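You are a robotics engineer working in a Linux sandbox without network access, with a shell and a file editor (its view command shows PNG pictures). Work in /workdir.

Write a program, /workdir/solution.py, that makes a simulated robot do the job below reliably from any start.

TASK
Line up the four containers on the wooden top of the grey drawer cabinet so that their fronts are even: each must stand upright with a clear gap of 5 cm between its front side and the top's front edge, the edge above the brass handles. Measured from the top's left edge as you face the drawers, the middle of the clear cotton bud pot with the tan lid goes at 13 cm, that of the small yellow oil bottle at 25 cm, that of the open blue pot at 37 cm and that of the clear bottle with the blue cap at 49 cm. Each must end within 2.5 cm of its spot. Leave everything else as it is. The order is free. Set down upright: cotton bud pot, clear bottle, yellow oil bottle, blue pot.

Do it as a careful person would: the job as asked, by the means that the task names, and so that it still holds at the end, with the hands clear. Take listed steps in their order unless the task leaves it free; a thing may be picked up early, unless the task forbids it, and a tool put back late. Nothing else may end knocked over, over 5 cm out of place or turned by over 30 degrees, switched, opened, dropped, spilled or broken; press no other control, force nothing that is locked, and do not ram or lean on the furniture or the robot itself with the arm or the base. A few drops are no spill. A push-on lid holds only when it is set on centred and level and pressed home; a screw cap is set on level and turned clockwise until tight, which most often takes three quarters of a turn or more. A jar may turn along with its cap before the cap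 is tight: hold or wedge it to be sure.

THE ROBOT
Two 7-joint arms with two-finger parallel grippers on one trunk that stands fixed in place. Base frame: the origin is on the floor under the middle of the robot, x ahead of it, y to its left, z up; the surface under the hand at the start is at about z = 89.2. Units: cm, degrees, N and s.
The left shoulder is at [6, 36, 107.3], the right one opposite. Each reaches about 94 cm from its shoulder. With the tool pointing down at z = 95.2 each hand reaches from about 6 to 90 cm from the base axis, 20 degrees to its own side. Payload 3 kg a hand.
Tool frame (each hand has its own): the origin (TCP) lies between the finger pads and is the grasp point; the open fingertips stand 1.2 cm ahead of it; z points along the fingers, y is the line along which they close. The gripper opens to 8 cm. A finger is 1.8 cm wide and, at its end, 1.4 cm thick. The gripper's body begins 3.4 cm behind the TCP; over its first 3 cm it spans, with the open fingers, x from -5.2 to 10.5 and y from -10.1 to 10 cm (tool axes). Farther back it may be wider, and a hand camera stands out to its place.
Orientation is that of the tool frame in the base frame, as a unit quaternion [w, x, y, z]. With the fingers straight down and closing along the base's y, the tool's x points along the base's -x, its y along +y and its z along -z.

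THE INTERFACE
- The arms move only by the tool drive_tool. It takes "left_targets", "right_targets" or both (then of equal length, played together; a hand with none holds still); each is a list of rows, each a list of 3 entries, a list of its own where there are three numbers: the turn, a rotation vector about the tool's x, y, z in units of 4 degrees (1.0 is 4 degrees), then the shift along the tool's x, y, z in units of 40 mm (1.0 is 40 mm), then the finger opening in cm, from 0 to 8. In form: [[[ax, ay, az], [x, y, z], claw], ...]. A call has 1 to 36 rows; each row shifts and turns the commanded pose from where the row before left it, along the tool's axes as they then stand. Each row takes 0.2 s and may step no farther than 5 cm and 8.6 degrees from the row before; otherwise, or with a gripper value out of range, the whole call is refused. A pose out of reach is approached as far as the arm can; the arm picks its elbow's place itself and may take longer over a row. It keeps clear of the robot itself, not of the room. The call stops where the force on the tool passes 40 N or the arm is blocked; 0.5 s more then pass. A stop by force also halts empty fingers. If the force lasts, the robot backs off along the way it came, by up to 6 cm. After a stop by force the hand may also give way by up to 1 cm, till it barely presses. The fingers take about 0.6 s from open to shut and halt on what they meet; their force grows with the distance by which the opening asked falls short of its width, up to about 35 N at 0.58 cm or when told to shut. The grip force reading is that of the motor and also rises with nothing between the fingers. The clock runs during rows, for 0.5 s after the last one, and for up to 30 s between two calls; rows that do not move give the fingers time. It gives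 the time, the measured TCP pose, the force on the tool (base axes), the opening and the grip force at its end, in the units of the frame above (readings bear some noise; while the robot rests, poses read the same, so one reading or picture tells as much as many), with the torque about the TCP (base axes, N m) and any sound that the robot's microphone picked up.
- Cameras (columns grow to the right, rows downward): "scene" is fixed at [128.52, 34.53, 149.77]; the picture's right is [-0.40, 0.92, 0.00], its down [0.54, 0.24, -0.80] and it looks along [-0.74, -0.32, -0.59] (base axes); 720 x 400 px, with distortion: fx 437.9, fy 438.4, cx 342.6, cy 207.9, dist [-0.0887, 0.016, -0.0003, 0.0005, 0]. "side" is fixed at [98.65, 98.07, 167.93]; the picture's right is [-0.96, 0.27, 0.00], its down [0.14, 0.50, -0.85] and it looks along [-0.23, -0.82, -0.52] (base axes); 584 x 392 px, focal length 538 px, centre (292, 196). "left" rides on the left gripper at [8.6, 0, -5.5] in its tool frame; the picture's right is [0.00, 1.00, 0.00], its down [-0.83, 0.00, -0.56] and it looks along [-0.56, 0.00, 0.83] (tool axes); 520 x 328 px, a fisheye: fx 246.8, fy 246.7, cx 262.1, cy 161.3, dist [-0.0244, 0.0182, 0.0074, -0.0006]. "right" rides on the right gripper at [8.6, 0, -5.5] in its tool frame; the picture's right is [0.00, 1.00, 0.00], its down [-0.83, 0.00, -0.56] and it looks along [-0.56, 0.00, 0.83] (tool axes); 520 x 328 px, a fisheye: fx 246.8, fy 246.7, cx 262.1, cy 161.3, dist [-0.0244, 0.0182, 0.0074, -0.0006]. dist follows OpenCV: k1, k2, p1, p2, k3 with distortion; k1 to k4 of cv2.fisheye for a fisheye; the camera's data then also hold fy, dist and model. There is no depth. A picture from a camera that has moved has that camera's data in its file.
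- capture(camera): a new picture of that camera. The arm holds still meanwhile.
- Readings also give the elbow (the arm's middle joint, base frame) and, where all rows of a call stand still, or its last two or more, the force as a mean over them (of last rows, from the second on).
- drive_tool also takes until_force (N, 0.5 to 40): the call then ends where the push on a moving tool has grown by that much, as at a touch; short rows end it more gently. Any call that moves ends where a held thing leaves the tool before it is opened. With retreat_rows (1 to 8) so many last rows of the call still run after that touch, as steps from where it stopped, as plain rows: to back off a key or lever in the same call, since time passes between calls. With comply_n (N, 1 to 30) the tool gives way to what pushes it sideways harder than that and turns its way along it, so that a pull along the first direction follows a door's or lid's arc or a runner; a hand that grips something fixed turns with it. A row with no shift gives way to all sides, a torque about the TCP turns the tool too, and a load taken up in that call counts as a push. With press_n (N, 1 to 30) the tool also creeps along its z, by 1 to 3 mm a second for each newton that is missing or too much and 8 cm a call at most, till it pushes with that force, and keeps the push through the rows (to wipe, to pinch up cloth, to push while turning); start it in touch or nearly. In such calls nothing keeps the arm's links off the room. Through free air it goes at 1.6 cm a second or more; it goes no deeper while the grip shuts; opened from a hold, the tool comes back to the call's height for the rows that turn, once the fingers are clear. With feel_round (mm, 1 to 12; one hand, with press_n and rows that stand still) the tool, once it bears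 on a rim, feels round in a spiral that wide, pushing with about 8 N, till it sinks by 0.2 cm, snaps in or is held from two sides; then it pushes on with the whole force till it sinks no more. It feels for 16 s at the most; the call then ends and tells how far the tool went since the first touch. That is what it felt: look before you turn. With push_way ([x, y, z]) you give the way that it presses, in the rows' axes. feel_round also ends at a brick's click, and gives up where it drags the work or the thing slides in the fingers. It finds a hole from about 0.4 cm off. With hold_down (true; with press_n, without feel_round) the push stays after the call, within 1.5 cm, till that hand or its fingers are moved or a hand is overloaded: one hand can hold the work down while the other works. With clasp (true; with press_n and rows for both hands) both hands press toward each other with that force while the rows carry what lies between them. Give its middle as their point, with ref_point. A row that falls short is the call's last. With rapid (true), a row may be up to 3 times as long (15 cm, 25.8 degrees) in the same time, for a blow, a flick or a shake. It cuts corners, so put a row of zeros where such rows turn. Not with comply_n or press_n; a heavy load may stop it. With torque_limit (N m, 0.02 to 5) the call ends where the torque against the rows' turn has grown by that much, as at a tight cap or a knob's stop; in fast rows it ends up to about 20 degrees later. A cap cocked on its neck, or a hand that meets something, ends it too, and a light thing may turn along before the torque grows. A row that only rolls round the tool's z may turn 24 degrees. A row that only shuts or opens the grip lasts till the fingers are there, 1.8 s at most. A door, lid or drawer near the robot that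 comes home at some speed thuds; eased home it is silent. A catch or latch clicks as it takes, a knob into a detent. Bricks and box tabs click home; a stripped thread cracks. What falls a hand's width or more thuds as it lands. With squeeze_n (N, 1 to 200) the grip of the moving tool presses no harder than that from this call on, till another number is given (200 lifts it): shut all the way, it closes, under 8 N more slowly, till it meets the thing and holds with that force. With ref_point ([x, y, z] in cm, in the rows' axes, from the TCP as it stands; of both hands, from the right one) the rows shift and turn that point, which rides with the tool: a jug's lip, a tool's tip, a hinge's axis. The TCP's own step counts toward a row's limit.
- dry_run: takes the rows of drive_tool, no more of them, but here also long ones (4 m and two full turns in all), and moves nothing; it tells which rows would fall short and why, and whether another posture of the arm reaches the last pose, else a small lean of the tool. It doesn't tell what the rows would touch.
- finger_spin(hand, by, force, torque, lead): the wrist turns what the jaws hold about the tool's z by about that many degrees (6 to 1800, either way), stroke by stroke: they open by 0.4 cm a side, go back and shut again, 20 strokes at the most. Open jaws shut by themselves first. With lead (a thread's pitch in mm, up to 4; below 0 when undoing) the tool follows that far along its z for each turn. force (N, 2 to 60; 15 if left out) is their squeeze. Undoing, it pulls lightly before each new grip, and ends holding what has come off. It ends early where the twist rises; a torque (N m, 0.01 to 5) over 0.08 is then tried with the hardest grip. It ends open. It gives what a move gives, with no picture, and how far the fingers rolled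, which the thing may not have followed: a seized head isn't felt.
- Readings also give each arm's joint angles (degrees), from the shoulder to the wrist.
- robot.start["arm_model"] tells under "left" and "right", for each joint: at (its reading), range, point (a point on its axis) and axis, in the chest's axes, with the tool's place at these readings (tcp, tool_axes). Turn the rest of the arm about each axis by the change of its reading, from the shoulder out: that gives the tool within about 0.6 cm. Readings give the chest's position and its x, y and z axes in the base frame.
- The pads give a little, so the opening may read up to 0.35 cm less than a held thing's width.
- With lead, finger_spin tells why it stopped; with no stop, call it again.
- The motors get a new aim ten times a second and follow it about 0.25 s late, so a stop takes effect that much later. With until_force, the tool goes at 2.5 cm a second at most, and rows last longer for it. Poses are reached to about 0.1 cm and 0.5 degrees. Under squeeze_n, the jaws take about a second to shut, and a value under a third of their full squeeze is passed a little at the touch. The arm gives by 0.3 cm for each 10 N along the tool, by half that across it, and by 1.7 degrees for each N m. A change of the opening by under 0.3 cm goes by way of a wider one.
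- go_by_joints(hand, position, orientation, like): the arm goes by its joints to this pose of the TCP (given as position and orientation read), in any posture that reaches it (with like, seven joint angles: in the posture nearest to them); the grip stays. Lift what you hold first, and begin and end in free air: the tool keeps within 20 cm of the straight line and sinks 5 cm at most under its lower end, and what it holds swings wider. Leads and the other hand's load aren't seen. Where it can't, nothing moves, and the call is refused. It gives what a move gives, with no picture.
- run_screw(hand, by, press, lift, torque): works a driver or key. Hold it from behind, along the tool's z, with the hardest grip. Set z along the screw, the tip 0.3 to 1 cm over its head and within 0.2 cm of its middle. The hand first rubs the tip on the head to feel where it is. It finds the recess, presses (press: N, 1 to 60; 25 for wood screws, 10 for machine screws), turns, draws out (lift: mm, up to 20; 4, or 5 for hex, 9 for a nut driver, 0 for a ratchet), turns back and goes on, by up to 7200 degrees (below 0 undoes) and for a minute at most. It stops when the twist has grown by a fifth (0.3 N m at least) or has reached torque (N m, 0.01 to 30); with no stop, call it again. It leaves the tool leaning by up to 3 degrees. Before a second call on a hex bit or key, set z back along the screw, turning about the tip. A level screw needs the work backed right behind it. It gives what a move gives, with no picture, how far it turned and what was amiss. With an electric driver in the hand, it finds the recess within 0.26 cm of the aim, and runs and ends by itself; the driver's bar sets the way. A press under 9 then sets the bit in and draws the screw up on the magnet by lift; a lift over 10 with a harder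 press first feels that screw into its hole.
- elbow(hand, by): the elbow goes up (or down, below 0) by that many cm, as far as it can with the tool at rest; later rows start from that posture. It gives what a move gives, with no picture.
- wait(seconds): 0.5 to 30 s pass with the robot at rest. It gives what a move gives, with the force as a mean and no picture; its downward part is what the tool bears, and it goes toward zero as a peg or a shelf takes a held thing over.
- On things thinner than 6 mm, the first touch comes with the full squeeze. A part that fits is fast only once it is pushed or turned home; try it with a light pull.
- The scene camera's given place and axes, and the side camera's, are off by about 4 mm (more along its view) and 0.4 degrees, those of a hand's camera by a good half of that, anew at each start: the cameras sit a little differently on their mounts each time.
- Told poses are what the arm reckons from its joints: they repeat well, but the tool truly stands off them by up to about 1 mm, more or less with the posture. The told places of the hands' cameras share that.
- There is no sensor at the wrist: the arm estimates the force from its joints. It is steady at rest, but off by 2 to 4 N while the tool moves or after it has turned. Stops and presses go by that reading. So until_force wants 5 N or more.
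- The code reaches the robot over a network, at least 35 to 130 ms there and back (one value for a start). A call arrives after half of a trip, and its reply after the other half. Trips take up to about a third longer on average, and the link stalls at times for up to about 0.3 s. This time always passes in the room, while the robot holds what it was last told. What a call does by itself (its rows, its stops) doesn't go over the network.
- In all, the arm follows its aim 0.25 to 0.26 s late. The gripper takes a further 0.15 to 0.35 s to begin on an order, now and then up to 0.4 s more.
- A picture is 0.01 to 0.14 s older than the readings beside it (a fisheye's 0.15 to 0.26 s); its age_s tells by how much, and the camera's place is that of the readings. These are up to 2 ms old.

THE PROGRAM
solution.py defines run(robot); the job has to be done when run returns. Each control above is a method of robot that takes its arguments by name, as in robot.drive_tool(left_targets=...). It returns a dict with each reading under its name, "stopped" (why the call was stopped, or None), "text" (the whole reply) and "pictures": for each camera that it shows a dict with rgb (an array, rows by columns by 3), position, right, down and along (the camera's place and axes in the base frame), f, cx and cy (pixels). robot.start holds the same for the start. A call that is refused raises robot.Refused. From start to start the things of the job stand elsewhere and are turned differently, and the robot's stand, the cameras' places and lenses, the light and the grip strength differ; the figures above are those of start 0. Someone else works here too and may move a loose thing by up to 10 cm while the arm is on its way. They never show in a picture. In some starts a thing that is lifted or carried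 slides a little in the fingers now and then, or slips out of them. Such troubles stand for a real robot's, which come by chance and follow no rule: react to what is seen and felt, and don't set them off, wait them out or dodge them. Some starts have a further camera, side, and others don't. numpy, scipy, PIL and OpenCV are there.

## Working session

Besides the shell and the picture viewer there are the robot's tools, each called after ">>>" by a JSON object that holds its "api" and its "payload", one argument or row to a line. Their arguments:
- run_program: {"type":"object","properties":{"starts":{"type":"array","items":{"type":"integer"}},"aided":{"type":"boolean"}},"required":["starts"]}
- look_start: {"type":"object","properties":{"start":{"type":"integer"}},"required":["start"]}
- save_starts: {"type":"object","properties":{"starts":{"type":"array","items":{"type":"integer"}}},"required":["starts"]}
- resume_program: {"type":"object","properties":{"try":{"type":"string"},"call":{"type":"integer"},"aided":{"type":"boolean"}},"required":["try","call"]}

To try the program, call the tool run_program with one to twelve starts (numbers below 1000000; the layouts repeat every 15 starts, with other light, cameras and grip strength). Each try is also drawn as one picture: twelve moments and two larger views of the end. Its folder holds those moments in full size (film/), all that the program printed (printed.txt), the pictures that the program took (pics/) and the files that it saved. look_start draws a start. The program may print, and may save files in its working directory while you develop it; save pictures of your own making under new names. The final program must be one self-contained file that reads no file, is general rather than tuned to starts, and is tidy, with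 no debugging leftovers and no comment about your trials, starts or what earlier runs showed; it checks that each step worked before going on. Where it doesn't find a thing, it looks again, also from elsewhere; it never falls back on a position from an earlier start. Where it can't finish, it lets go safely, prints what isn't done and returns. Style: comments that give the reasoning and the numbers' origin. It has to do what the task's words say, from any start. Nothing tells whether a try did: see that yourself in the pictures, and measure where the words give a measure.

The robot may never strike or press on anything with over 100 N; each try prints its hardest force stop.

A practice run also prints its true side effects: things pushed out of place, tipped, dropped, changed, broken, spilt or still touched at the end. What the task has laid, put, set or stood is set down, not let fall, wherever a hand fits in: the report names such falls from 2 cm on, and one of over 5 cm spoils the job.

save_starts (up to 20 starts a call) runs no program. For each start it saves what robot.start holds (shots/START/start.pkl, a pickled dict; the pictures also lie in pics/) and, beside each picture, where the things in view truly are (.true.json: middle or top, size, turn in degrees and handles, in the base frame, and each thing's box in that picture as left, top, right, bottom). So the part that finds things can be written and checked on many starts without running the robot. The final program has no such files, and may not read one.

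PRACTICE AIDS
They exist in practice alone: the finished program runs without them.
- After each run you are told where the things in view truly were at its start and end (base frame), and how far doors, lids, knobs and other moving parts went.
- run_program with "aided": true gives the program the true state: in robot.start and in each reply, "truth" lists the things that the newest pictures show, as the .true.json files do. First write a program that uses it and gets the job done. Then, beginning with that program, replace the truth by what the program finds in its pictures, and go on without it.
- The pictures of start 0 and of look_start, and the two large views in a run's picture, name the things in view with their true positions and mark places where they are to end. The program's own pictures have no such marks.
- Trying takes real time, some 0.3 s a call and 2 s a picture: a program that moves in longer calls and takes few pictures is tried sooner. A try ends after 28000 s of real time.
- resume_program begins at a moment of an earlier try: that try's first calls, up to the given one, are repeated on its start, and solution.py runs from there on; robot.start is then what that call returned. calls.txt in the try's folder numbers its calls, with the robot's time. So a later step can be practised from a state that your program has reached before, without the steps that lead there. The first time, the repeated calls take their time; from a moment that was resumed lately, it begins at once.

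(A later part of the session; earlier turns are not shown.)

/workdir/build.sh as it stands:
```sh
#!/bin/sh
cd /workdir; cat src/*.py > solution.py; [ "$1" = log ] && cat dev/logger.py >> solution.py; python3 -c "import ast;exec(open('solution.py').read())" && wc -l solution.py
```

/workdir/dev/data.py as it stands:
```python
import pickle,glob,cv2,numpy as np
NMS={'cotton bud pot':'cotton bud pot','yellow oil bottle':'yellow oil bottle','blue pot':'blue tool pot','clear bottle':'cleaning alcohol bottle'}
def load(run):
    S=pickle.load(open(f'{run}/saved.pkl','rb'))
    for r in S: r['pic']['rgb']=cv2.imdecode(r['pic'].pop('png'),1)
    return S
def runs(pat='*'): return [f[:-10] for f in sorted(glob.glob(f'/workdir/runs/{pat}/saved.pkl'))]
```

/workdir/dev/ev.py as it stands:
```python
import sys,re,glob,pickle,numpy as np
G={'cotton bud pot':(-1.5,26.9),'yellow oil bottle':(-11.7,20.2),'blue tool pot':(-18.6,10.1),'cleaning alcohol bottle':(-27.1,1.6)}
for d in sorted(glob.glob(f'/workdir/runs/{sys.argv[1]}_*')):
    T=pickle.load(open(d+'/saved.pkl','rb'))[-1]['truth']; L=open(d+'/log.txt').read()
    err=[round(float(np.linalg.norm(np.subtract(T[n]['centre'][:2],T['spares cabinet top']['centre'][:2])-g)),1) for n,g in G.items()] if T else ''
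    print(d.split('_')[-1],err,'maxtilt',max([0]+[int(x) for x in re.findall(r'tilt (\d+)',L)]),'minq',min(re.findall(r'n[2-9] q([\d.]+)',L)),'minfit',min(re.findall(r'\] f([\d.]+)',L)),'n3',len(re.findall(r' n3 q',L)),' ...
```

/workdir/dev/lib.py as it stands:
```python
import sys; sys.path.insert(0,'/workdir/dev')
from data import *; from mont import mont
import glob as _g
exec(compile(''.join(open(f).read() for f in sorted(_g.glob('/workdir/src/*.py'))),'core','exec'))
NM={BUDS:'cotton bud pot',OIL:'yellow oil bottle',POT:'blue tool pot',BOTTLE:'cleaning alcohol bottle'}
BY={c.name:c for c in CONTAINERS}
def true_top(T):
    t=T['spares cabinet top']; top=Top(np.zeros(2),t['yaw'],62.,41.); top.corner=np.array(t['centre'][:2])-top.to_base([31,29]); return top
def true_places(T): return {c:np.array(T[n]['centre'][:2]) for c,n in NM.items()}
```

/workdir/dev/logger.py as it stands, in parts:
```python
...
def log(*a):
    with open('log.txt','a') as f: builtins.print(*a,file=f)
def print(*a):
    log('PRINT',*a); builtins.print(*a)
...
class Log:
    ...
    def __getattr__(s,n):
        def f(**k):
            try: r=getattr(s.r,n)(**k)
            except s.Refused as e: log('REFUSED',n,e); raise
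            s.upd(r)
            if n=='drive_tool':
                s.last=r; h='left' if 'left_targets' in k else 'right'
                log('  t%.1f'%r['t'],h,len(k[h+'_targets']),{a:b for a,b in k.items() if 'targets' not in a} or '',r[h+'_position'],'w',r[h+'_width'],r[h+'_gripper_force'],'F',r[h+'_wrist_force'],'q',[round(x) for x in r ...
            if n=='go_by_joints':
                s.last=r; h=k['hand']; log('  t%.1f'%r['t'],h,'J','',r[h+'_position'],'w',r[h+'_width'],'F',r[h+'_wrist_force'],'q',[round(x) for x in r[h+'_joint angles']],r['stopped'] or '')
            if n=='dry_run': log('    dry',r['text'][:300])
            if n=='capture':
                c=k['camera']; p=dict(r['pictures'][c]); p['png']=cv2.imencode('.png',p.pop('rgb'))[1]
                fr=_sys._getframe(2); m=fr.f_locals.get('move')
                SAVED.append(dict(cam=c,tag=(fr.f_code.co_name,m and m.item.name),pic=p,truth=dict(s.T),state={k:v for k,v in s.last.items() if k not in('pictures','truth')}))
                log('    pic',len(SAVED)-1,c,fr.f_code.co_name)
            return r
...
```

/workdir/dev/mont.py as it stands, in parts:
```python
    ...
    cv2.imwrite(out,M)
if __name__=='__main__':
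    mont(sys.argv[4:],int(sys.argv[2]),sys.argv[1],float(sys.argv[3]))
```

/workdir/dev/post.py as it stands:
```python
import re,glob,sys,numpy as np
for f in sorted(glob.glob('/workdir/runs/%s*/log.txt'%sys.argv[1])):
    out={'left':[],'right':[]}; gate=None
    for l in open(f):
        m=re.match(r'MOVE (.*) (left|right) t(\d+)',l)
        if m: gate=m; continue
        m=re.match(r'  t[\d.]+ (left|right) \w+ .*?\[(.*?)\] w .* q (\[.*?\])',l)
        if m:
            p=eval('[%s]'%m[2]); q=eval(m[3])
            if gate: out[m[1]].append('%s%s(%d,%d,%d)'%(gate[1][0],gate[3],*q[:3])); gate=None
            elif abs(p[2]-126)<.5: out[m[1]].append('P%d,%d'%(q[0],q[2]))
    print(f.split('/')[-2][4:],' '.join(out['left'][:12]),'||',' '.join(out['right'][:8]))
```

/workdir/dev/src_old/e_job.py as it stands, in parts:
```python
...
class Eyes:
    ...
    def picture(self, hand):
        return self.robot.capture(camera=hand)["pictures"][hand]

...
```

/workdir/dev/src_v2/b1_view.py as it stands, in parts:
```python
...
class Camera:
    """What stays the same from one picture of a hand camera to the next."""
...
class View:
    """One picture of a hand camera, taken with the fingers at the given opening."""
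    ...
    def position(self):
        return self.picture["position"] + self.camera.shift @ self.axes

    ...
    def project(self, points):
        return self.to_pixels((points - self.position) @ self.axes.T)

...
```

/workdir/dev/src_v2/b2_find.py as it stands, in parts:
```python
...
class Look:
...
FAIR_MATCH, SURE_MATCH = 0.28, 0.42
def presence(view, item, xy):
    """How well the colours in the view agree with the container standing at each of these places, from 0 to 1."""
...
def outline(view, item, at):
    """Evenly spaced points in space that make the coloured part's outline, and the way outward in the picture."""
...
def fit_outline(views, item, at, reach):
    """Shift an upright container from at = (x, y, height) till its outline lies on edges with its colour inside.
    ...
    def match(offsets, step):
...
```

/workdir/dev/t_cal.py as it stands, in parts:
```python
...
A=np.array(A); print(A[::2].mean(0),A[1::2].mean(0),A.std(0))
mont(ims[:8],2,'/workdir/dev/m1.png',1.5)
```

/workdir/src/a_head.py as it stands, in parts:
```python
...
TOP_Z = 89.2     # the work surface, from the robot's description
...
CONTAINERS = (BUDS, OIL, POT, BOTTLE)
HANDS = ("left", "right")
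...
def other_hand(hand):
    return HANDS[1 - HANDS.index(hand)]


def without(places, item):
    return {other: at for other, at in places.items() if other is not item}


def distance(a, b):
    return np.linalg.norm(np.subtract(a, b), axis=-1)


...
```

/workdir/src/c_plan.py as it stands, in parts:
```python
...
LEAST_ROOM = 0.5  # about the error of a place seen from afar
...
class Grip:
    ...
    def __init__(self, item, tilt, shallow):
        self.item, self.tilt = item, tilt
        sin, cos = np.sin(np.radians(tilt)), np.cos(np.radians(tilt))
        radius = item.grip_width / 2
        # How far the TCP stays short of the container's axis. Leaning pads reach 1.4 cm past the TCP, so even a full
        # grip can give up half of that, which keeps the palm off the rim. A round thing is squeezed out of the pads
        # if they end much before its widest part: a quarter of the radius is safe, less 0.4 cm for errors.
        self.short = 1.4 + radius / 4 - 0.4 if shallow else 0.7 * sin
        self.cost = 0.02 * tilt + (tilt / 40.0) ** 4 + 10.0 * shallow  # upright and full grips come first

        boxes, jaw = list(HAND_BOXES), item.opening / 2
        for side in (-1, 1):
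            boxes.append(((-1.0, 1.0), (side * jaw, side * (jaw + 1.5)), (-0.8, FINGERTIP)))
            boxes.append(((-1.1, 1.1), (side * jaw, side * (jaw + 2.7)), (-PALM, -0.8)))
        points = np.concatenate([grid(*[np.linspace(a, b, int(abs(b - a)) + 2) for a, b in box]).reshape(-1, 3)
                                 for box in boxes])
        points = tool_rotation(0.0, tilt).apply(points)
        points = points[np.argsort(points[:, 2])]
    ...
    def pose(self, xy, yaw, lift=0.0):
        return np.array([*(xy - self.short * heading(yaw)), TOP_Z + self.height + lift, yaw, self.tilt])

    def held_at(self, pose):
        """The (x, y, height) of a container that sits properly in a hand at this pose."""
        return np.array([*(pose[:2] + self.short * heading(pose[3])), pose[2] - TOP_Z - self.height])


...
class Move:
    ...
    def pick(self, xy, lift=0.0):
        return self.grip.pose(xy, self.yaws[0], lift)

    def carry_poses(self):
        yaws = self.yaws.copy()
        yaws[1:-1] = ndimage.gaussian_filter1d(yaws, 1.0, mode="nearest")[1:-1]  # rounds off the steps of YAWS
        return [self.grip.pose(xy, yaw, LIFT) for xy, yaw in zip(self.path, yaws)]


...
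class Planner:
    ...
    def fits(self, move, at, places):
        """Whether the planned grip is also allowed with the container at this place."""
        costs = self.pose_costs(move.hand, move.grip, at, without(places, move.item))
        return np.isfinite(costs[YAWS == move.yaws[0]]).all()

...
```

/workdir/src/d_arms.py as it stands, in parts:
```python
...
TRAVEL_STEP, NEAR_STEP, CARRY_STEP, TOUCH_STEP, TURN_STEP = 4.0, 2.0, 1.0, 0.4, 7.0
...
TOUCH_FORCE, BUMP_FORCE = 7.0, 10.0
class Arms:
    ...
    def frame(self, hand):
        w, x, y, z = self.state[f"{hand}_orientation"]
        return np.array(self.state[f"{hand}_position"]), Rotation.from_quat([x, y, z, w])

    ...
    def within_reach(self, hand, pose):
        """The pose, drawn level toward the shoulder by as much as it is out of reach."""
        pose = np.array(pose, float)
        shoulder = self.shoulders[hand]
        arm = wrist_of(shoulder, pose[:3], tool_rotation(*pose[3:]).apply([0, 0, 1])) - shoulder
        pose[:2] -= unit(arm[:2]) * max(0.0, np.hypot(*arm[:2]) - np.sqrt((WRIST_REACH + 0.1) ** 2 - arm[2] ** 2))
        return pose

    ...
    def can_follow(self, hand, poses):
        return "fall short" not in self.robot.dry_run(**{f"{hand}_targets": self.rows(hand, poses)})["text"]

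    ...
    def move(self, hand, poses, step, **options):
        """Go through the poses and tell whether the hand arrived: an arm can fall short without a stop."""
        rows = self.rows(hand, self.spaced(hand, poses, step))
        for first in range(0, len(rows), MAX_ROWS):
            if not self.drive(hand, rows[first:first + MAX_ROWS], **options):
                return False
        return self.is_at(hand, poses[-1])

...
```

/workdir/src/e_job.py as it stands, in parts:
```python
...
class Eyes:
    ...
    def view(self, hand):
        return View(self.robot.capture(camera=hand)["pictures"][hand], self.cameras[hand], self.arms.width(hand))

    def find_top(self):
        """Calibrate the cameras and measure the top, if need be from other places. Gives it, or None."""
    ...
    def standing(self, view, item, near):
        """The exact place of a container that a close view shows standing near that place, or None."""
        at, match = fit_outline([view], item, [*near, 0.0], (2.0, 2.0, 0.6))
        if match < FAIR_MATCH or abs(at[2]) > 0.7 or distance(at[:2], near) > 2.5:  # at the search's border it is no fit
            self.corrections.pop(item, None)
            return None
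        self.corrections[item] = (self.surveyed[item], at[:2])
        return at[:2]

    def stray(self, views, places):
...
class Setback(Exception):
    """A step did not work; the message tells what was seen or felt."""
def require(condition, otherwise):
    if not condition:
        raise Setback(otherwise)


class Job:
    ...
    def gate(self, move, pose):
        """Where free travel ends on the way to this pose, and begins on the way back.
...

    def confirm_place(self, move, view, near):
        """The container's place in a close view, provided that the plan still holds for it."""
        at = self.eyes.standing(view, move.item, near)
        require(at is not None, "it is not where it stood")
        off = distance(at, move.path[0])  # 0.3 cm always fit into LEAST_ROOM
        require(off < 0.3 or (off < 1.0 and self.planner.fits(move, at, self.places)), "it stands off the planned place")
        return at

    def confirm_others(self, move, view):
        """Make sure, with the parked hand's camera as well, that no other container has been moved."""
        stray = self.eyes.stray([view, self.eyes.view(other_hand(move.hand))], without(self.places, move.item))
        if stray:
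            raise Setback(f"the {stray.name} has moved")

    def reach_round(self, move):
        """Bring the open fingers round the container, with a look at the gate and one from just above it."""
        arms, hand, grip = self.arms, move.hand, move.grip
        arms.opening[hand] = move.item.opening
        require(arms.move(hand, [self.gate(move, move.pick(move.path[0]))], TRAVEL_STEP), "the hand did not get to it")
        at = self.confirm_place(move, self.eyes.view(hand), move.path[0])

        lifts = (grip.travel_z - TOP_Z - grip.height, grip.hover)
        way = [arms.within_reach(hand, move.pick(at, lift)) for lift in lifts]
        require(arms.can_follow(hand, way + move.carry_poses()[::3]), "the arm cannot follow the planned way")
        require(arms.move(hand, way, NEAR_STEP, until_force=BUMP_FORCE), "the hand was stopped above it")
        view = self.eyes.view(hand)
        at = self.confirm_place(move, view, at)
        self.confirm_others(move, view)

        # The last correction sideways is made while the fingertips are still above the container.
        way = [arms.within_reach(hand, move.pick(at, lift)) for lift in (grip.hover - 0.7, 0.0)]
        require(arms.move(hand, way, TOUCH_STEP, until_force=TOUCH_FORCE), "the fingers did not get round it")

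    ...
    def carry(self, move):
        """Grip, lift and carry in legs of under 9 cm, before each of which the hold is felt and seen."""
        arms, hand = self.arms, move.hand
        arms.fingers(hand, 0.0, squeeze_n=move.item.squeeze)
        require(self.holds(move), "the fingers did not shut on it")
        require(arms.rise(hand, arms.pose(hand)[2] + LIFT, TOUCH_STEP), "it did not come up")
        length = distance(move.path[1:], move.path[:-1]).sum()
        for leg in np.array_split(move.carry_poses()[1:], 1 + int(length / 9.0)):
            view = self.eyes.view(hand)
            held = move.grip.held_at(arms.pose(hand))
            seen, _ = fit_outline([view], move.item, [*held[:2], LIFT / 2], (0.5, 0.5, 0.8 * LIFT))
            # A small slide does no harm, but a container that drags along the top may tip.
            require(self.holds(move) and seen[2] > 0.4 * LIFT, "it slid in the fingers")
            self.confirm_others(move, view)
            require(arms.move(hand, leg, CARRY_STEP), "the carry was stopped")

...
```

```bash
cd /workdir; python3 dev/ev.py 011; python3 dev/post.py 011; grep -h -E " J |REFUSED" runs/011*/log.txt | cut -c1-150; grep -E "MOVE clear|fit clear|locate clear" runs/011_start10/log.txt | tail -24|cut -c1-130;  grep -E "MOVE clear|fit clear|locate clear" runs/011_start26/log.txt | head -12 |cut -c1-130; grep -h squeeze_n runs/011*/log.txt | sed 's/.*\] w/w/;s/ F.*//' | tr '\n' ';'
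```

```text
start0 [0.6, 0.9, 0.1, 0.1] maxtilt 10 minq 0.00 minfit 0.26 n3 0 cotL48 cleL48 yelL42 bluL42
start10 [0.2, 0.6, 0.2, 12.3] maxtilt 11 minq 0.00 minfit 0.30 n3 0 cotL48 yelL42 bluL42 cleR42 cleL42 cleR42 cleL42 cleR42 cleL48 cleR48 cleL48
start11 [0.5, 0.6, 0.4, 0.5] maxtilt 1 minq 0.00 minfit 0.22 n3 0 cleR42 bluL42 yelL42 cotL42 cotL42
start26 [0.2, 0.4, 0.4, 1.1] maxtilt 2 minq 0.00 minfit 0.16 n3 0 cleR42 cleR42 bluL42 bluL42 yelL42 cotL42
start0 P10,-10 c48(21,19,-7) P0,-2 c48(23,-8,15) P124,-140 P10,-10 y42(22,6,4) P55,-43 P10,-10 b42(24,14,5) P-34,25 P10,-10 || P15,-12
start10 P8,-8 c48(20,7,-5) P-128,139 P8,-8 y42(26,19,-2) P133,-145 P8,-8 b42(21,22,5) P129,-143 P8,-8 c42(10,-2,31) P20,-18 || P13,-11 c42(21,-30,3) P-40,22 P13,-11 c42(21,-29,1) P-12,6 P13,-11 c42(22,-29,1)
start11 P16,-15 b42(31,12,-1) P-15,10 P16,-14 y42(26,11,-3) P-132,141 P16,-15 c42(27,20,-14) P14,-13 c42(17,6,-5) P60,-46 P16,-14 || P19,-15 c42(24,-22,10) P50,-33 P19,-15
start26 P14,-13 b42(29,11,3) P13,-12 b42(30,-2,-1) P-41,30 P14,-13 y42(23,11,-1) P-132,141 P13,-12 c42(24,20,-11) P71,-51 P14,-13 || P14,-12 c42(20,-22,14) P12,-10 c42(18,-20,17) P48,-32 P14,-12
  t93.4 left J  [53.95, 32.99, 126.22] w 8.0 F [-1.0, -1.1, -0.7] q [10, -22, -10, 118, 12, 71, -52] 
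  t130.6 left J  [54.0, 32.96, 126.04] w 7.97 F [-0.9, -0.3, -0.4] q [10, -22, -10, 118, 12, 71, -52] 
  t169.6 left J  [54.0, 32.96, 126.02] w 8.0 F [1.1, -0.1, 0.3] q [10, -23, -10, 118, 11, 71, -52] 
  t57.8 left J  [53.94, 32.98, 126.0] w 8.0 F [2.1, -0.4, -1.1] q [8, -22, -8, 118, 13, 71, -53] 
  t110.1 left J  [53.91, 33.01, 126.03] w 7.96 F [1.2, -1.6, -0.3] q [8, -23, -8, 119, 13, 71, -53] 
  t158.7 left J  [54.13, 33.11, 126.01] w 8.0 F [1.7, -1.8, -0.2] q [8, -22, -8, 118, 13, 71, -53] 
  t166.9 right J  [42.99, -34.04, 126.01] w 8.0 F [3.1, 0.9, -0.1] q [13, -44, -11, 134, 5, 73, -37] 
  t181.4 right J  [42.98, -34.01, 126.07] w 8.0 F [2.4, -0.5, 1.7] q [13, -44, -11, 134, 4, 73, -37] 
  t190.1 left J  [54.0, 33.03, 125.87] w 8.0 F [1.0, -1.0, -0.3] q [10, -22, -10, 119, 12, 71, -52] 
  t55.8 right J  [42.95, -33.97, 125.87] w 7.95 F [-1.3, 0.4, -0.2] q [19, -45, -15, 135, 0, 72, -33] 
  t101.3 left J  [54.05, 33.04, 125.93] w 8.0 F [1.1, -1.4, 0.7] q [16, -23, -14, 118, 10, 71, -51] 
  t149.1 left J  [54.04, 33.1, 125.99] w 8.0 F [0.1, -2.3, -0.7] q [16, -23, -15, 118, 10, 71, -51] 
  t201.1 left J  [53.86, 32.98, 125.9] w 8.0 F [0.1, -3.1, -0.8] q [16, -23, -14, 119, 10, 70, -51] 
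  t73.0 right J  [42.95, -33.98, 125.95] w 7.97 F [-0.2, -1.1, 1.9] q [14, -44, -12, 135, 3, 73, -36] 
  t135.2 left J  [54.0, 33.01, 126.04] w 7.97 F [0.1, -3.0, -0.7] q [14, -23, -13, 118, 10, 71, -51] 
  t179.3 left J  [53.98, 32.97, 126.0] w 7.99 F [1.1, -1.7, 1.0] q [13, -23, -12, 118, 10, 71, -51] 
  t215.1 left J  [54.1, 33.01, 126.06] w 7.99 F [1.6, -1.7, 2.3] q [14, -22, -13, 118, 11, 71, -51] 
    fit clear bottle [ 60.75 -13.97   0.  ] -> [ 61.75 -13.6   -0.32] f0.48 p0.94
    locate clear bottle n2 q0.67 [ 60.84 -14.06]
MOVE clear bottle left t42 s1.6 y-40>-40 c1.6 [ 61.75 -13.6 ]>[51.15 -6.11]
    fit clear bottle [ 61.75 -13.6    0.  ] -> [ 61.56 -14.82  -0.18] f0.57 p1.00
    locate clear bottle n2 q0.68 [ 60.84 -13.92]
MOVE clear bottle right t42 s1.6 y25>30 c1.7 [ 61.56 -14.82]>[51.15 -6.11]
    fit clear bottle [ 61.56 -14.82   0.  ] -> [ 61.68 -13.67  -0.35] f0.52 p0.93
    locate clear bottle n2 q0.69 [ 60.79 -13.92]
MOVE clear bottle left t42 s1.6 y-40>-40 c1.6 [ 61.68 -13.67]>[51.15 -6.11]
    fit clear bottle [ 61.68 -13.67   0.  ] -> [ 61.46 -14.7   -0.22] f0.58 p1.00
    locate clear bottle n2 q0.66 [ 60.79 -13.97]
MOVE clear bottle right t42 s1.6 y25>30 c6.7 [ 61.46 -14.7 ]>[51.15 -6.11]
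    fit clear bottle [ 61.46 -14.7    0.  ] -> [ 61.57 -13.72  -0.28] f0.52 p0.93
    fit clear bottle [ 61.57 -13.72   0.  ] -> [ 61.61 -13.41  -0.49] f0.47 p0.93
    locate clear bottle n2 q0.65 [ 60.84 -13.97]
MOVE clear bottle left t48 s1.6 y-45>-60 c1.9 [ 61.61 -13.41]>[51.15 -6.11]
    fit clear bottle [ 61.61 -13.41   0.  ] -> [ 61.71 -14.96  -0.23] f0.54 p1.00
    locate clear bottle n2 q0.65 [ 60.84 -13.96]
MOVE clear bottle right t48 s1.6 y45>70 c12.8 [ 61.71 -14.96]>[51.15 -6.11]
    fit clear bottle [ 61.71 -14.96   0.  ] -> [ 61.61 -13.1   -0.33] f0.52 p0.90
    locate clear bottle n2 q0.70 [ 60.79 -13.88]
MOVE clear bottle left t48 s1.6 y-45>-60 c6.9 [ 61.61 -13.1 ]>[51.15 -6.11]
    fit clear bottle [ 61.61 -13.1    0.  ] -> [ 61.57 -14.87  -0.23] f0.56 p1.00
    locate clear bottle n2 q0.66 [ 60.79 -13.92]
    locate clear bottle n2 q0.85 [59.92 -3.4 ]
MOVE clear bottle right t42 s1.6 y30>30 c1.4 [59.92 -3.4 ]>[51.27 -5.92]
    fit clear bottle [59.92 -3.4   0.  ] -> [60.4  -3.18 -0.14] f0.52 p0.88
    fit clear bottle [60.4  -3.18  0.  ] -> [60.7  -2.62 -0.35] f0.49 p0.92
    locate clear bottle n2 q0.80 [59.92 -3.54]
MOVE clear bottle right t42 s1.6 y30>30 c1.4 [60.7  -2.62]>[51.27 -5.92]
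    fit clear bottle [60.7  -2.62  0.  ] -> [60.72 -2.95 -0.2 ] f0.49 p0.89
    fit clear bottle [60.72 -2.95  0.  ] -> [60.72 -2.46 -0.4 ] f0.50 p0.96
    fit clear bottle [60.71 -2.5   0.75] -> [60.58 -2.8   2.03] f0.27 p0.14
    fit clear bottle [55.95 -4.28  0.75] -> [55.61 -4.54  1.96] f0.27 p0.21
    locate clear bottle n2 q0.63 [50.35 -6.56]
    locate clear bottle n2 q0.61 [50.26 -6.37]
w 6.87 27.7;w 4.35 34.1;w 2.26 17.4;w 6.64 27.7;w 6.92 23.8;w 2.24 19.9;w 6.6 24.7;w 4.46 23.1;w 6.64 22.9;w 2.2 17.3;w 6.95 23.0;w 4.68 20.5;w 6.58 20.7;w 2.1 21.6;w 6.94 20.8;
```

```bash
cd /workdir; grep -h -E "tilt ([3-9]|[1-9][0-9])" runs/011*/log.txt runs/010*/log.txt | grep yellow | cut -c1-130; cat dev/mont.py; cat > dev/show.py <<'E'
from lib import *
import re
def load(run):
    S=pickle.load(open(f'/workdir/runs/{run}/saved.pkl','rb'))
    m=re.findall(r'TOP Top\(corner=array\((.*?)\), yaw=np.float64\((.*?)\), width=np.float64\((.*?)\), free_depth=np.float64\((.*?)\)\) shifts \[array\((.*?)\), array\((.*?)\)\]',open(f'/workdir/runs/{run}/log.txt').read())[0]
    cams={}; V=[]
    for s in S:
        p=s['pic']; p['rgb']=cv2.imdecode(p['png'],1); h=s['cam']; st=s['state']
        if h not in cams:
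            w,x,y,z=st[h+'_orientation']; cams[h]=Camera(p,np.array(st[h+'_position']),Rotation.from_quat([x,y,z,w])); cams[h].shift=np.array(eval(m[4+HANDS.index(h)]))
        V.append(View(p,cams[h],st[h+'_width']))
    return S,V,find_top(V[:2])
def draw(v,item,ats,zoom=3,half=70):
    im=cv2.resize(v.picture['rgb'],None,fx=zoom,fy=zoom,interpolation=cv2.INTER_CUBIC); im=np.uint8(255*(im/255.)**0.7)
    for at,c in zip(ats,[(0,255,0),(255,0,0)]):
        px=v.project(outline(v,item,np.array(at,float))[0])
        for q in px: cv2.circle(im,tuple(np.int32((q+.5)*zoom-.5)),1,c,-1)
    c=np.int32(px.mean(0)*zoom); H=half*zoom
    im=cv2.copyMakeBorder(im,H,H,H,H,0); return im[c[1]:c[1]+2*H,c[0]:c[0]+2*H]
if __name__=='__main__':
    S,V,top=load(sys.argv[1]); item=[c for c in CONTAINERS if c.name.startswith(sys.argv[2])][0]; out=[]
    for k in map(int,sys.argv[3:]):
        t=S[k]['truth'][NM[item]]['centre']; at,f=fit_outline([V[k]],item,[*t[:2],0],(2,2,.6)); print(k,t,at.round(2),f,V[k].position.round(1))
        out.append(draw(V[k],item,[[*t[:2],0],at],2,110))
    cv2.imwrite('/workdir/dev/m1.png',np.hstack(out)[...,::-1])
E
grep -E "pic .* reach_round|MOVE" runs/011_start10/log.txt | tail -17 | cut -c1-60
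```

```text
        truth yellow oil bottle [77.3, 2.8, 93.7] -> [71.1, 8.6, 93.3] tilt 3 yaw 110.0
        truth yellow oil bottle [71.1, 8.6, 93.3] -> [71.1, 8.7, 93.3] tilt 3 yaw 110.0
        truth yellow oil bottle [71.1, 8.7, 93.3] -> [71.1, 8.6, 93.2] tilt 3 yaw 110.0
        truth yellow oil bottle [85.3, 0.8, 93.7] -> [73.9, 0.6, 92.9] tilt 11 yaw -54.0
        truth yellow oil bottle [73.9, 0.6, 92.9] -> [66.9, 3.0, 92.9] tilt 11 yaw -54.0
        truth yellow oil bottle [66.9, 3.0, 92.9] -> [64.8, 7.0, 93.0] tilt 11 yaw -34.0
        truth yellow oil bottle [64.8, 7.0, 93.0] -> [66.8, 12.7, 92.8] tilt 11 yaw -25.0
        truth yellow oil bottle [66.8, 12.7, 92.8] -> [66.8, 12.6, 92.3] tilt 10 yaw -25.0
import sys,cv2,numpy as np
def mont(files,cols,out,scale=1):
    ims=[cv2.imread(f) if isinstance(f,str) else f for f in files]
    h=max(i.shape[0] for i in ims);w=max(i.shape[1] for i in ims)
    rows=(len(ims)+cols-1)//cols
    M=np.zeros((rows*h,cols*w,3),np.uint8)
    for k,i in enumerate(ims):
        M[k//cols*h:k//cols*h+i.shape[0],k%cols*w:k%cols*w+i.shape[1]]=i
    if scale!=1: M=cv2.resize(M,None,fx=scale,fy=scale,interpolation=cv2.INTER_AREA if scale<1 else cv2.INTER_CUBIC)
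    cv2.imwrite(out,M)
if __name__=='__main__':
    mont(sys.argv[4:],int(sys.argv[2]),sys.argv[1],float(sys.argv[3]))
MOVE clear bottle right t42 s1.6 y25>30 c1.6 [ 60.75 -13.97]
    pic 39 right reach_round
MOVE clear bottle left t42 s1.6 y-40>-40 c1.6 [ 61.75 -13.6 
    pic 42 left reach_round
MOVE clear bottle right t42 s1.6 y25>30 c1.7 [ 61.56 -14.82]
    pic 45 right reach_round
MOVE clear bottle left t42 s1.6 y-40>-40 c1.6 [ 61.68 -13.67
    pic 48 left reach_round
MOVE clear bottle right t42 s1.6 y25>30 c6.7 [ 61.46 -14.7 ]
    pic 51 right reach_round
    pic 52 right reach_round
MOVE clear bottle left t48 s1.6 y-45>-60 c1.9 [ 61.61 -13.41
    pic 55 left reach_round
MOVE clear bottle right t48 s1.6 y45>70 c12.8 [ 61.71 -14.96
    pic 58 right reach_round
MOVE clear bottle left t48 s1.6 y-45>-60 c6.9 [ 61.61 -13.1 
    pic 61 left reach_round
```

```bash
cd /workdir/dev; python3 show.py 011_start10 clear 39 42 52
```

```text
39 [60.7, -14.0, 96.0] [ 61.7  -13.63  -0.31] 0.47665322 [ 39.3 -23.7 107.5]
42 [60.7, -14.0, 96.0] [ 61.52 -14.82  -0.17] 0.57482076 [ 43.4   1.7 107.5]
52 [60.7, -14.0, 96.0] [ 61.59 -13.44  -0.48] 0.4725613 [ 51.1 -18.3 104.3]
```

View /workdir/dev/m1.png

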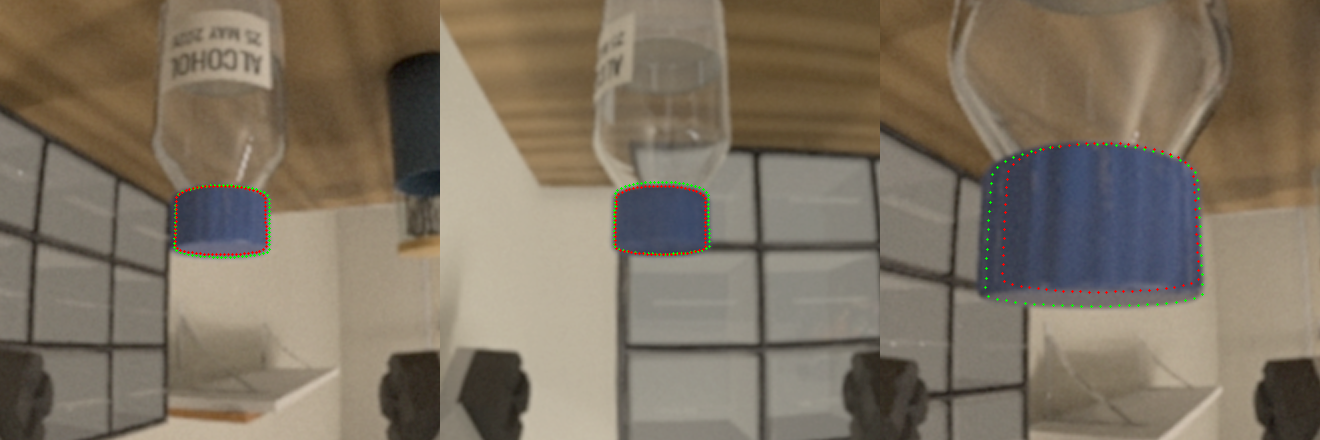

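```bash
cd /workdir; cat > dev/fits.py <<'E'
import re,glob,sys,pickle,numpy as np,collections
NM={'cotton bud pot':'cotton bud pot','yellow oil bottle':'yellow oil bottle','blue pot':'blue tool pot','clear bottle':'cleaning alcohol bottle'}
R=collections.defaultdict(list); F=[]
for d in sorted(sum((glob.glob('/workdir/runs/%s_*'%a) for a in sys.argv[1:]),[])):
    S=pickle.load(open(d+'/saved.pkl','rb')); L=open(d+'/log.txt').read().split('\n')
    for i,l in enumerate(L):
        m=re.match(r'MOVE (.*) (left|right) t(\d+)',l)
        if m: tilt=int(m[3]); n=0
        m=re.match(r'    pic (\d+) \w+ reach_round',l)
        if m:
            g=re.match(r'    fit (.*?) \[.*\] -> \[(.*)\] f([\d.]+) p([\d.]+)',L[i+1])
            if not g: continue
            at=np.array(g[2].split(),float); t=S[int(m[1])]['truth'][NM[g[1]]]['centre']; e=np.linalg.norm(at[:2]-t[:2]); n+=1
            (R[g[1],n,min(tilt,42)//15] if e<2.5 else F).append((e,float(g[3]),float(g[4]),abs(at[2])) if e<2.5 else (d[-8:],g[1],n,tilt,round(e,1),g[3],g[4]))
for k in sorted(R):
    a=np.array(R[k]); print(k,len(a),'err mean %.2f max %.2f  f min %.2f  p min %.2f  z max %.2f'%(a[:,0].mean(),a[:,0].max(),a[:,1].min(),a[:,2].min(),a[:,3].max()))
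for f in F: print(f)
E
python3 dev/fits.py 007 008 009 010 011
```

```text
('blue pot', 1, 0) 24 err mean 0.12 max 0.24  f min 0.54  p min 0.56  z max 0.28
('blue pot', 1, 1) 3 err mean 0.25 max 0.48  f min 0.58  p min 0.94  z max 0.32
('blue pot', 1, 2) 52 err mean 0.25 max 0.56  f min 0.55  p min 0.99  z max 0.38
('blue pot', 2, 0) 22 err mean 0.13 max 0.20  f min 0.44  p min 0.60  z max 0.25
('blue pot', 2, 1) 3 err mean 0.12 max 0.15  f min 0.51  p min 0.94  z max 0.19
('blue pot', 2, 2) 22 err mean 0.21 max 0.30  f min 0.36  p min 0.94  z max 0.09
('clear bottle', 1, 0) 26 err mean 0.11 max 0.25  f min 0.51  p min 0.97  z max 0.20
('clear bottle', 1, 2) 17 err mean 0.93 max 1.39  f min 0.47  p min 0.84  z max 0.35
('clear bottle', 2, 0) 26 err mean 0.08 max 0.15  f min 0.61  p min 0.98  z max 0.18
('clear bottle', 2, 2) 9 err mean 0.72 max 1.32  f min 0.44  p min 0.86  z max 0.51
('cotton bud pot', 1, 0) 5 err mean 0.18 max 0.23  f min 0.47  p min 0.79  z max 0.31
('cotton bud pot', 1, 1) 8 err mean 0.20 max 0.33  f min 0.54  p min 1.00  z max 0.03
('cotton bud pot', 1, 2) 57 err mean 0.24 max 0.77  f min 0.55  p min 0.50  z max 0.25
('cotton bud pot', 2, 0) 5 err mean 0.10 max 0.13  f min 0.50  p min 0.83  z max 0.18
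('cotton bud pot', 2, 1) 7 err mean 0.13 max 0.22  f min 0.55  p min 0.95  z max 0.06
('cotton bud pot', 2, 2) 31 err mean 0.12 max 0.24  f min 0.57  p min 0.68  z max 0.16
('yellow oil bottle', 1, 0) 10 err mean 0.20 max 0.32  f min 0.62  p min 0.99  z max 0.59
('yellow oil bottle', 1, 1) 14 err mean 0.35 max 0.63  f min 0.66  p min 0.99  z max 0.42
('yellow oil bottle', 1, 2) 8 err mean 0.34 max 0.56  f min 0.66  p min 0.98  z max 0.49
('yellow oil bottle', 2, 0) 10 err mean 0.18 max 0.41  f min 0.58  p min 0.97  z max 0.41
('yellow oil bottle', 2, 1) 14 err mean 0.21 max 0.36  f min 0.67  p min 0.97  z max 0.40
('yellow oil bottle', 2, 2) 8 err mean 0.38 max 0.54  f min 0.72  p min 1.00  z max 0.20
('7_start1', 'blue pot', 2, 0, np.float64(6.3), '0.09', '0.27')
('_start19', 'blue pot', 2, 10, np.float64(2.6), '0.22', '0.61')
('_start26', 'cotton bud pot', 2, 42, np.float64(7.1), '0.18', '0.03')
('_start10', 'cotton bud pot', 2, 20, np.float64(9.1), '0.30', '0.00')
('_start26', 'cotton bud pot', 2, 42, np.float64(5.4), '0.18', '0.26')
('_start11', 'cotton bud pot', 2, 42, np.float64(5.2), '0.22', '0.00')
('_start26', 'blue pot', 2, 42, np.float64(7.9), '0.16', '0.14')
```

```bash
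cd /workdir/dev; cat > t_z.py <<'E'
from show import *
import collections
R=collections.defaultdict(list)
for d in sorted(_g.glob('/workdir/runs/00[789]_*')+_g.glob('/workdir/runs/011_*')):
    S,V,top=load(d.split('/')[-1])
    for s,v in zip(S,V):
        if s['tag'][0]!='reach_round': continue
        item=BY[s['tag'][1]]; t=np.array(s['truth'][NM[item]]['centre']); st=s['state']; h=s['cam']; p=np.array(st[h+'_position'])
        if p[2]>120: continue
        w,x,y,z=st[h+'_orientation']; M=Rotation.from_quat([x,y,z,w]).as_matrix(); side=M[:2,1]; hover=p[2]-TOP_Z-item.height<3
        row=[]
        for zr in (0,.25,.6):
            at,f=fit_outline([v],item,[t[0]+.3,t[1]-.2,0],(2,2,zr)); e=at[:2]-t[:2]; row+=[e@side,e@side[::-1]*0+e[0]*side[1]-e[1]*side[0],at[2],f]
        R[item.name[:4],hover,-M[2,2]<.85].append(row)
for k in sorted(R):
    a=np.array(R[k]); print(k[0],'hover' if k[1] else 'gate ','lean' if k[2] else 'up  ',len(a),' | '.join('side %.2f along %+.2f/%.2f z %+.2f f %.2f'%(abs(a[:,j]).max(),a[:,j+1].mean(),abs(a[:,j+1]).max(),a[:,j+2].mean(),a[:,j+3].min()) for j in(0,4,8)))
E
python3 t_z.py
```

```text
Traceback (most recent call last):
  File "/workdir/dev/t_z.py", line 4, in <module>
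    for d in sorted(_g.glob('/workdir/runs/00[789]_*')+_g.glob('/workdir/runs/011_*')):
                    ^^
NameError: name '_g' is not defined
```

```bash
cd /workdir/dev; sed -i 's/^import collections/import collections,glob as _g/' t_z.py; python3 t_z.py
```

```text
blue gate  up   27 side 0.20 along +0.07/0.48 z +0.00 f 0.54 | side 0.18 along +0.01/0.38 z +0.08 f 0.54 | side 0.18 along -0.03/0.18 z +0.14 f 0.54
blue gate  lean 5 side 0.24 along +0.03/0.25 z +0.00 f 0.60 | side 0.24 along +0.09/0.12 z -0.04 f 0.60 | side 0.24 along +0.09/0.17 z -0.04 f 0.61
blue hover up   27 side 0.12 along +0.01/0.46 z +0.00 f 0.36 | side 0.12 along -0.04/0.16 z +0.06 f 0.43 | side 0.12 along -0.08/0.16 z +0.10 f 0.44
blue hover lean 5 side 0.16 along +0.23/1.69 z +0.00 f 0.17 | side 0.88 along +0.11/1.34 z +0.07 f 0.13 | side 0.86 along +0.40/2.65 z +0.04 f 0.07
clea gate  up   26 side 0.12 along +0.06/0.25 z +0.00 f 0.53 | side 0.11 along +0.07/0.23 z -0.01 f 0.56 | side 0.12 along +0.02/0.26 z +0.04 f 0.58
clea gate  lean 12 side 0.19 along +0.34/0.79 z +0.00 f 0.43 | side 0.20 along +0.98/1.35 z -0.20 f 0.48 | side 0.20 along +0.95/1.42 z -0.19 f 0.48
clea hover up   26 side 0.10 along +0.03/0.20 z +0.00 f 0.61 | side 0.10 along +0.04/0.26 z -0.01 f 0.54 | side 0.12 along +0.03/0.20 z +0.01 f 0.54
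clea hover lean 5 side 0.15 along +0.04/0.17 z +0.00 f 0.43 | side 0.20 along +0.37/0.90 z -0.13 f 0.43 | side 0.46 along +0.90/1.21 z -0.33 f 0.45
cott gate  up   13 side 0.24 along +0.07/0.33 z +0.00 f 0.42 | side 0.27 along +0.05/0.26 z -0.00 f 0.43 | side 0.27 along -0.00/0.18 z +0.06 f 0.46
cott gate  lean 20 side 0.36 along +0.09/0.73 z +0.00 f 0.55 | side 0.34 along +0.02/0.47 z +0.04 f 0.57 | side 0.33 along -0.03/0.42 z +0.06 f 0.57
cott hover up   13 side 0.15 along +0.03/0.34 z +0.00 f 0.44 | side 0.14 along +0.07/0.25 z -0.02 f 0.41 | side 0.16 along +0.03/0.16 z +0.02 f 0.48
cott hover lean 18 side 2.11 along +0.12/3.34 z +0.00 f 0.23 | side 2.11 along +0.20/3.34 z -0.01 f 0.23 | side 2.39 along +0.17/3.63 z +0.00 f 0.25
yell gate  up   24 side 0.39 along +0.17/0.63 z +0.00 f 0.62 | side 0.39 along +0.19/0.91 z -0.04 f 0.62 | side 0.39 along +0.13/0.62 z +0.05 f 0.63
yell gate  lean 4 side 0.44 along +0.26/0.58 z +0.00 f 0.66 | side 0.45 along +0.43/0.75 z -0.11 f 0.66 | side 0.43 along +0.22/0.36 z +0.03 f 0.66
yell hover up   24 side 0.24 along +0.09/0.31 z +0.00 f 0.59 | side 0.27 along -0.09/0.34 z +0.14 f 0.59 | side 0.22 along -0.24/0.66 z +0.28 f 0.59
yell hover lean 4 side 0.20 along -0.08/0.23 z +0.00 f 0.70 | side 0.19 along -0.41/0.54 z +0.17 f 0.73 | side 0.19 along -0.36/0.54 z +0.15 f 0.73
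```

```bash
cd /workdir; cat > dev/sub.py <<'E'
def sub(p,a,b):
    p='/workdir/'+p; s=open(p).read(); assert s.count(a)==1,(p,a,s.count(a)); open(p,'w').write(s.replace(a,b))
E
cd dev; python3 - <<'E'
from sub import sub
p='src/c_plan.py'
sub(p,'''        # if they end much before its widest part: a quarter of the radius is safe, less 0.4 cm for errors.
        self.short = 1.4 + radius / 4 - 0.4 if shallow else 0.7 * sin
''','''        # if they end much before its widest part: a quarter of the radius is safe, less 0.4 cm for errors.
        # A thin one swings in them unless the TCP is inside it.
        self.short = min(1.4 + radius / 4 - 0.4, 0.8 * radius) if shallow else 0.7 * sin
''')
p='src/e_job.py'
sub(p,'''        at, match = fit_outline([view], item, [*near, 0.0], (2.0, 2.0, 0.6))
        if match < FAIR_MATCH or abs(at[2]) > 0.7 or distance(at[:2], near) > 2.5:  # at the search's border it is no fit
            self.corrections.pop(item, None)
            return None
        self.corrections[item] = (self.surveyed[item], at[:2])
        return at[:2]
''','''        at, match = fit_outline([view], item, [*near, 0.0], (2.0, 2.0, 0.2))  # 0.2 for the camera's own height
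        inside = distance(at[:2], near) < 2.5  # at the search's border it is no fit
        return at[:2] if inside and match > FAIR_MATCH and presence(view, item, at[:2]) > 0.3 else None

    def correct(self, item, exact):
        self.corrections[item] = (self.surveyed[item], exact)
''')
a=open('/workdir/'+p).read()
i=a.index('    def confirm_place'); j=a.index('        # The last correction sideways')
a=a[:i]+'''    def look(self, move):
        """A view from the working hand, provided that neither camera shows another container to have been moved."""
        parked, working = self.eyes.view(other_hand(move.hand)), self.eyes.view(move.hand)
        stray = self.eyes.stray([working, parked], without(self.places, move.item))
        if stray:
            raise Setback(f"the {stray.name} has moved")
        return working

    def sight(self, move):
        """The container's place as the working hand sees it now."""
        at = self.eyes.standing(self.look(move), move.item, move.path[0])
        require(at is not None, "it is not where it stood")
        return at

    def reach_round(self, move):
        """Bring the open fingers round the container, with a look at the gate and one from just above it."""
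        arms, hand, grip, planned = self.arms, move.hand, move.grip, move.path[0]
        arms.opening[hand] = move.item.opening
        require(arms.move(hand, [self.gate(move, move.pick(planned))], TRAVEL_STEP), "the hand did not get to it")
        self.sight(move)

        lifts = (grip.travel_z - TOP_Z - grip.height, grip.hover)
        way = [arms.within_reach(hand, move.pick(planned, lift)) for lift in lifts]
        require(arms.can_follow(hand, way + move.carry_poses()[::3]), "the arm cannot follow the planned way")
        require(arms.move(hand, way, NEAR_STEP, until_force=BUMP_FORCE), "the hand was stopped above it")
        at = self.sight(move)
        self.eyes.correct(move.item, at)
        off = distance(at, planned)  # 0.3 cm always fit into LEAST_ROOM; from 1 cm on, the way is planned anew
        require(off < 0.3 or (off < 1.0 and self.planner.fits(move, at, self.places)), "it stands off the planned place")

'''+a[j:]
open('/workdir/'+p,'w').write(a)
sub(p,'''            view = self.eyes.view(hand)
            held = move.grip.held_at(arms.pose(hand))
            seen, _ = fit_outline([view], move.item,''','''            held = move.grip.held_at(arms.pose(hand))
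            seen, _ = fit_outline([self.look(move)], move.item,''')
sub(p,'''            self.confirm_others(move, view)
''','')
sub('dev/logger.py',"fr=_sys._getframe(2); m=fr.f_locals.get('move')","fr=_sys._getframe(2); m=fr.f_locals.get('move')\n                while m and c==m.hand and fr.f_code.co_name in('look','sight'): fr=fr.f_back")
E
cd ..; ./build.sh log; grep -n "held_at" src/*.py; cat > dev/t_held.py <<'E'
import re,glob,sys,pickle,numpy as np,collections
NM={'cotton bud pot':('cotton bud pot',93.9),'yellow oil bottle':('yellow oil bottle',92.2),'blue pot':('blue tool pot',93.5),'clear bottle':('cleaning alcohol bottle',96.0)}
R=collections.defaultdict(list)
for d in sorted(sum((glob.glob('/workdir/runs/%s_*'%a) for a in sys.argv[1:]),[])):
    S=pickle.load(open(d+'/saved.pkl','rb')); L=open(d+'/log.txt').read().split('\n'); k=None
    for l in L:
        m=re.match(r'MOVE (.*) (left|right) t(\d+)',l)
        if m: tilt=int(m[3])
        m=re.match(r'    pic (\d+) \w+ carry',l)
        if m: k=int(m[1])
        g=re.match(r'    fit (.*?) \[.*0.75\] -> \[(.*)\] f([\d.]+) p([\d.]+)',l)
        if g:
            at=np.array(g[2].split(),float); T=S[k]['truth'][NM[g[1]][0]]; z=T['centre'][2]-NM[g[1]][1]
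            R[g[1],min(tilt,42)//15,z<1].append((at[2]-z,float(g[3]),at[2]))
for k in sorted(R):
    a=np.array(R[k]); print(k,len(a),'z err %.2f..%.2f fmin %.2f  seen %.2f..%.2f'%(a[:,0].min(),a[:,0].max(),a[:,1].min(),a[:,2].min(),a[:,2].max()))
E
python3 dev/t_held.py 008 009 011
```

```text
1144 solution.py
src/c_plan.py:70:    def held_at(self, pose):
src/e_job.py:163:            held = move.grip.held_at(arms.pose(hand))
('blue pot', 0, False) 27 z err -0.06..0.21 fmin 0.24  seen 1.34..1.68
('blue pot', 0, True) 2 z err 0.11..0.16 fmin 0.42  seen 0.11..0.16
('blue pot', 1, False) 2 z err 0.05..0.10 fmin 0.48  seen 1.50..1.55
('blue pot', 2, False) 14 z err -0.30..-0.00 fmin 0.30  seen 1.16..1.43
('clear bottle', 0, False) 18 z err -0.27..0.10 fmin 0.35  seen 1.29..1.58
('clear bottle', 0, True) 3 z err 0.03..0.10 fmin 0.41  seen 0.13..0.50
('clear bottle', 2, False) 6 z err 0.10..0.43 fmin 0.26  seen 1.50..2.03
('cotton bud pot', 0, False) 3 z err -0.07..0.03 fmin 0.56  seen 1.47..1.53
('cotton bud pot', 1, False) 1 z err 0.00..0.00 fmin 0.77  seen 1.50..1.50
('cotton bud pot', 2, False) 17 z err -0.14..0.11 fmin 0.34  seen 1.26..1.71
('cotton bud pot', 2, True) 1 z err 0.31..0.31 fmin 0.40  seen 0.81..0.81
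('yellow oil bottle', 0, False) 5 z err 0.10..0.24 fmin 0.65  seen 1.60..1.74
('yellow oil bottle', 1, False) 13 z err -0.09..0.15 fmin 0.53  seen 1.41..1.65
('yellow oil bottle', 1, True) 1 z err 0.21..0.21 fmin 0.73  seen 0.91..0.91
('yellow oil bottle', 2, False) 9 z err -0.11..0.05 fmin 0.36  seen 0.99..1.55
('yellow oil bottle', 2, True) 3 z err 0.13..0.22 fmin 0.45  seen 0.83..1.02
```

```bash
cd /workdir/dev; python3 - <<'E'
from sub import sub
p='src/e_job.py'
sub(p,'''        at, match = fit_outline([view], item, [*near, 0.0], (2.0, 2.0, 0.2))''','''        self.corrections.pop(item, None)  # this look supersedes an earlier one
        at, match = fit_outline([view], item, [*near, 0.0], (2.0, 2.0, 0.2))''')
E
cd ..; ./build.sh log; df -h /workdir | tail -1; du -sh runs
```

```text
1145 solution.py
/dev/vda        252G  2.7G   79G   4% /
1.3G	runs
```

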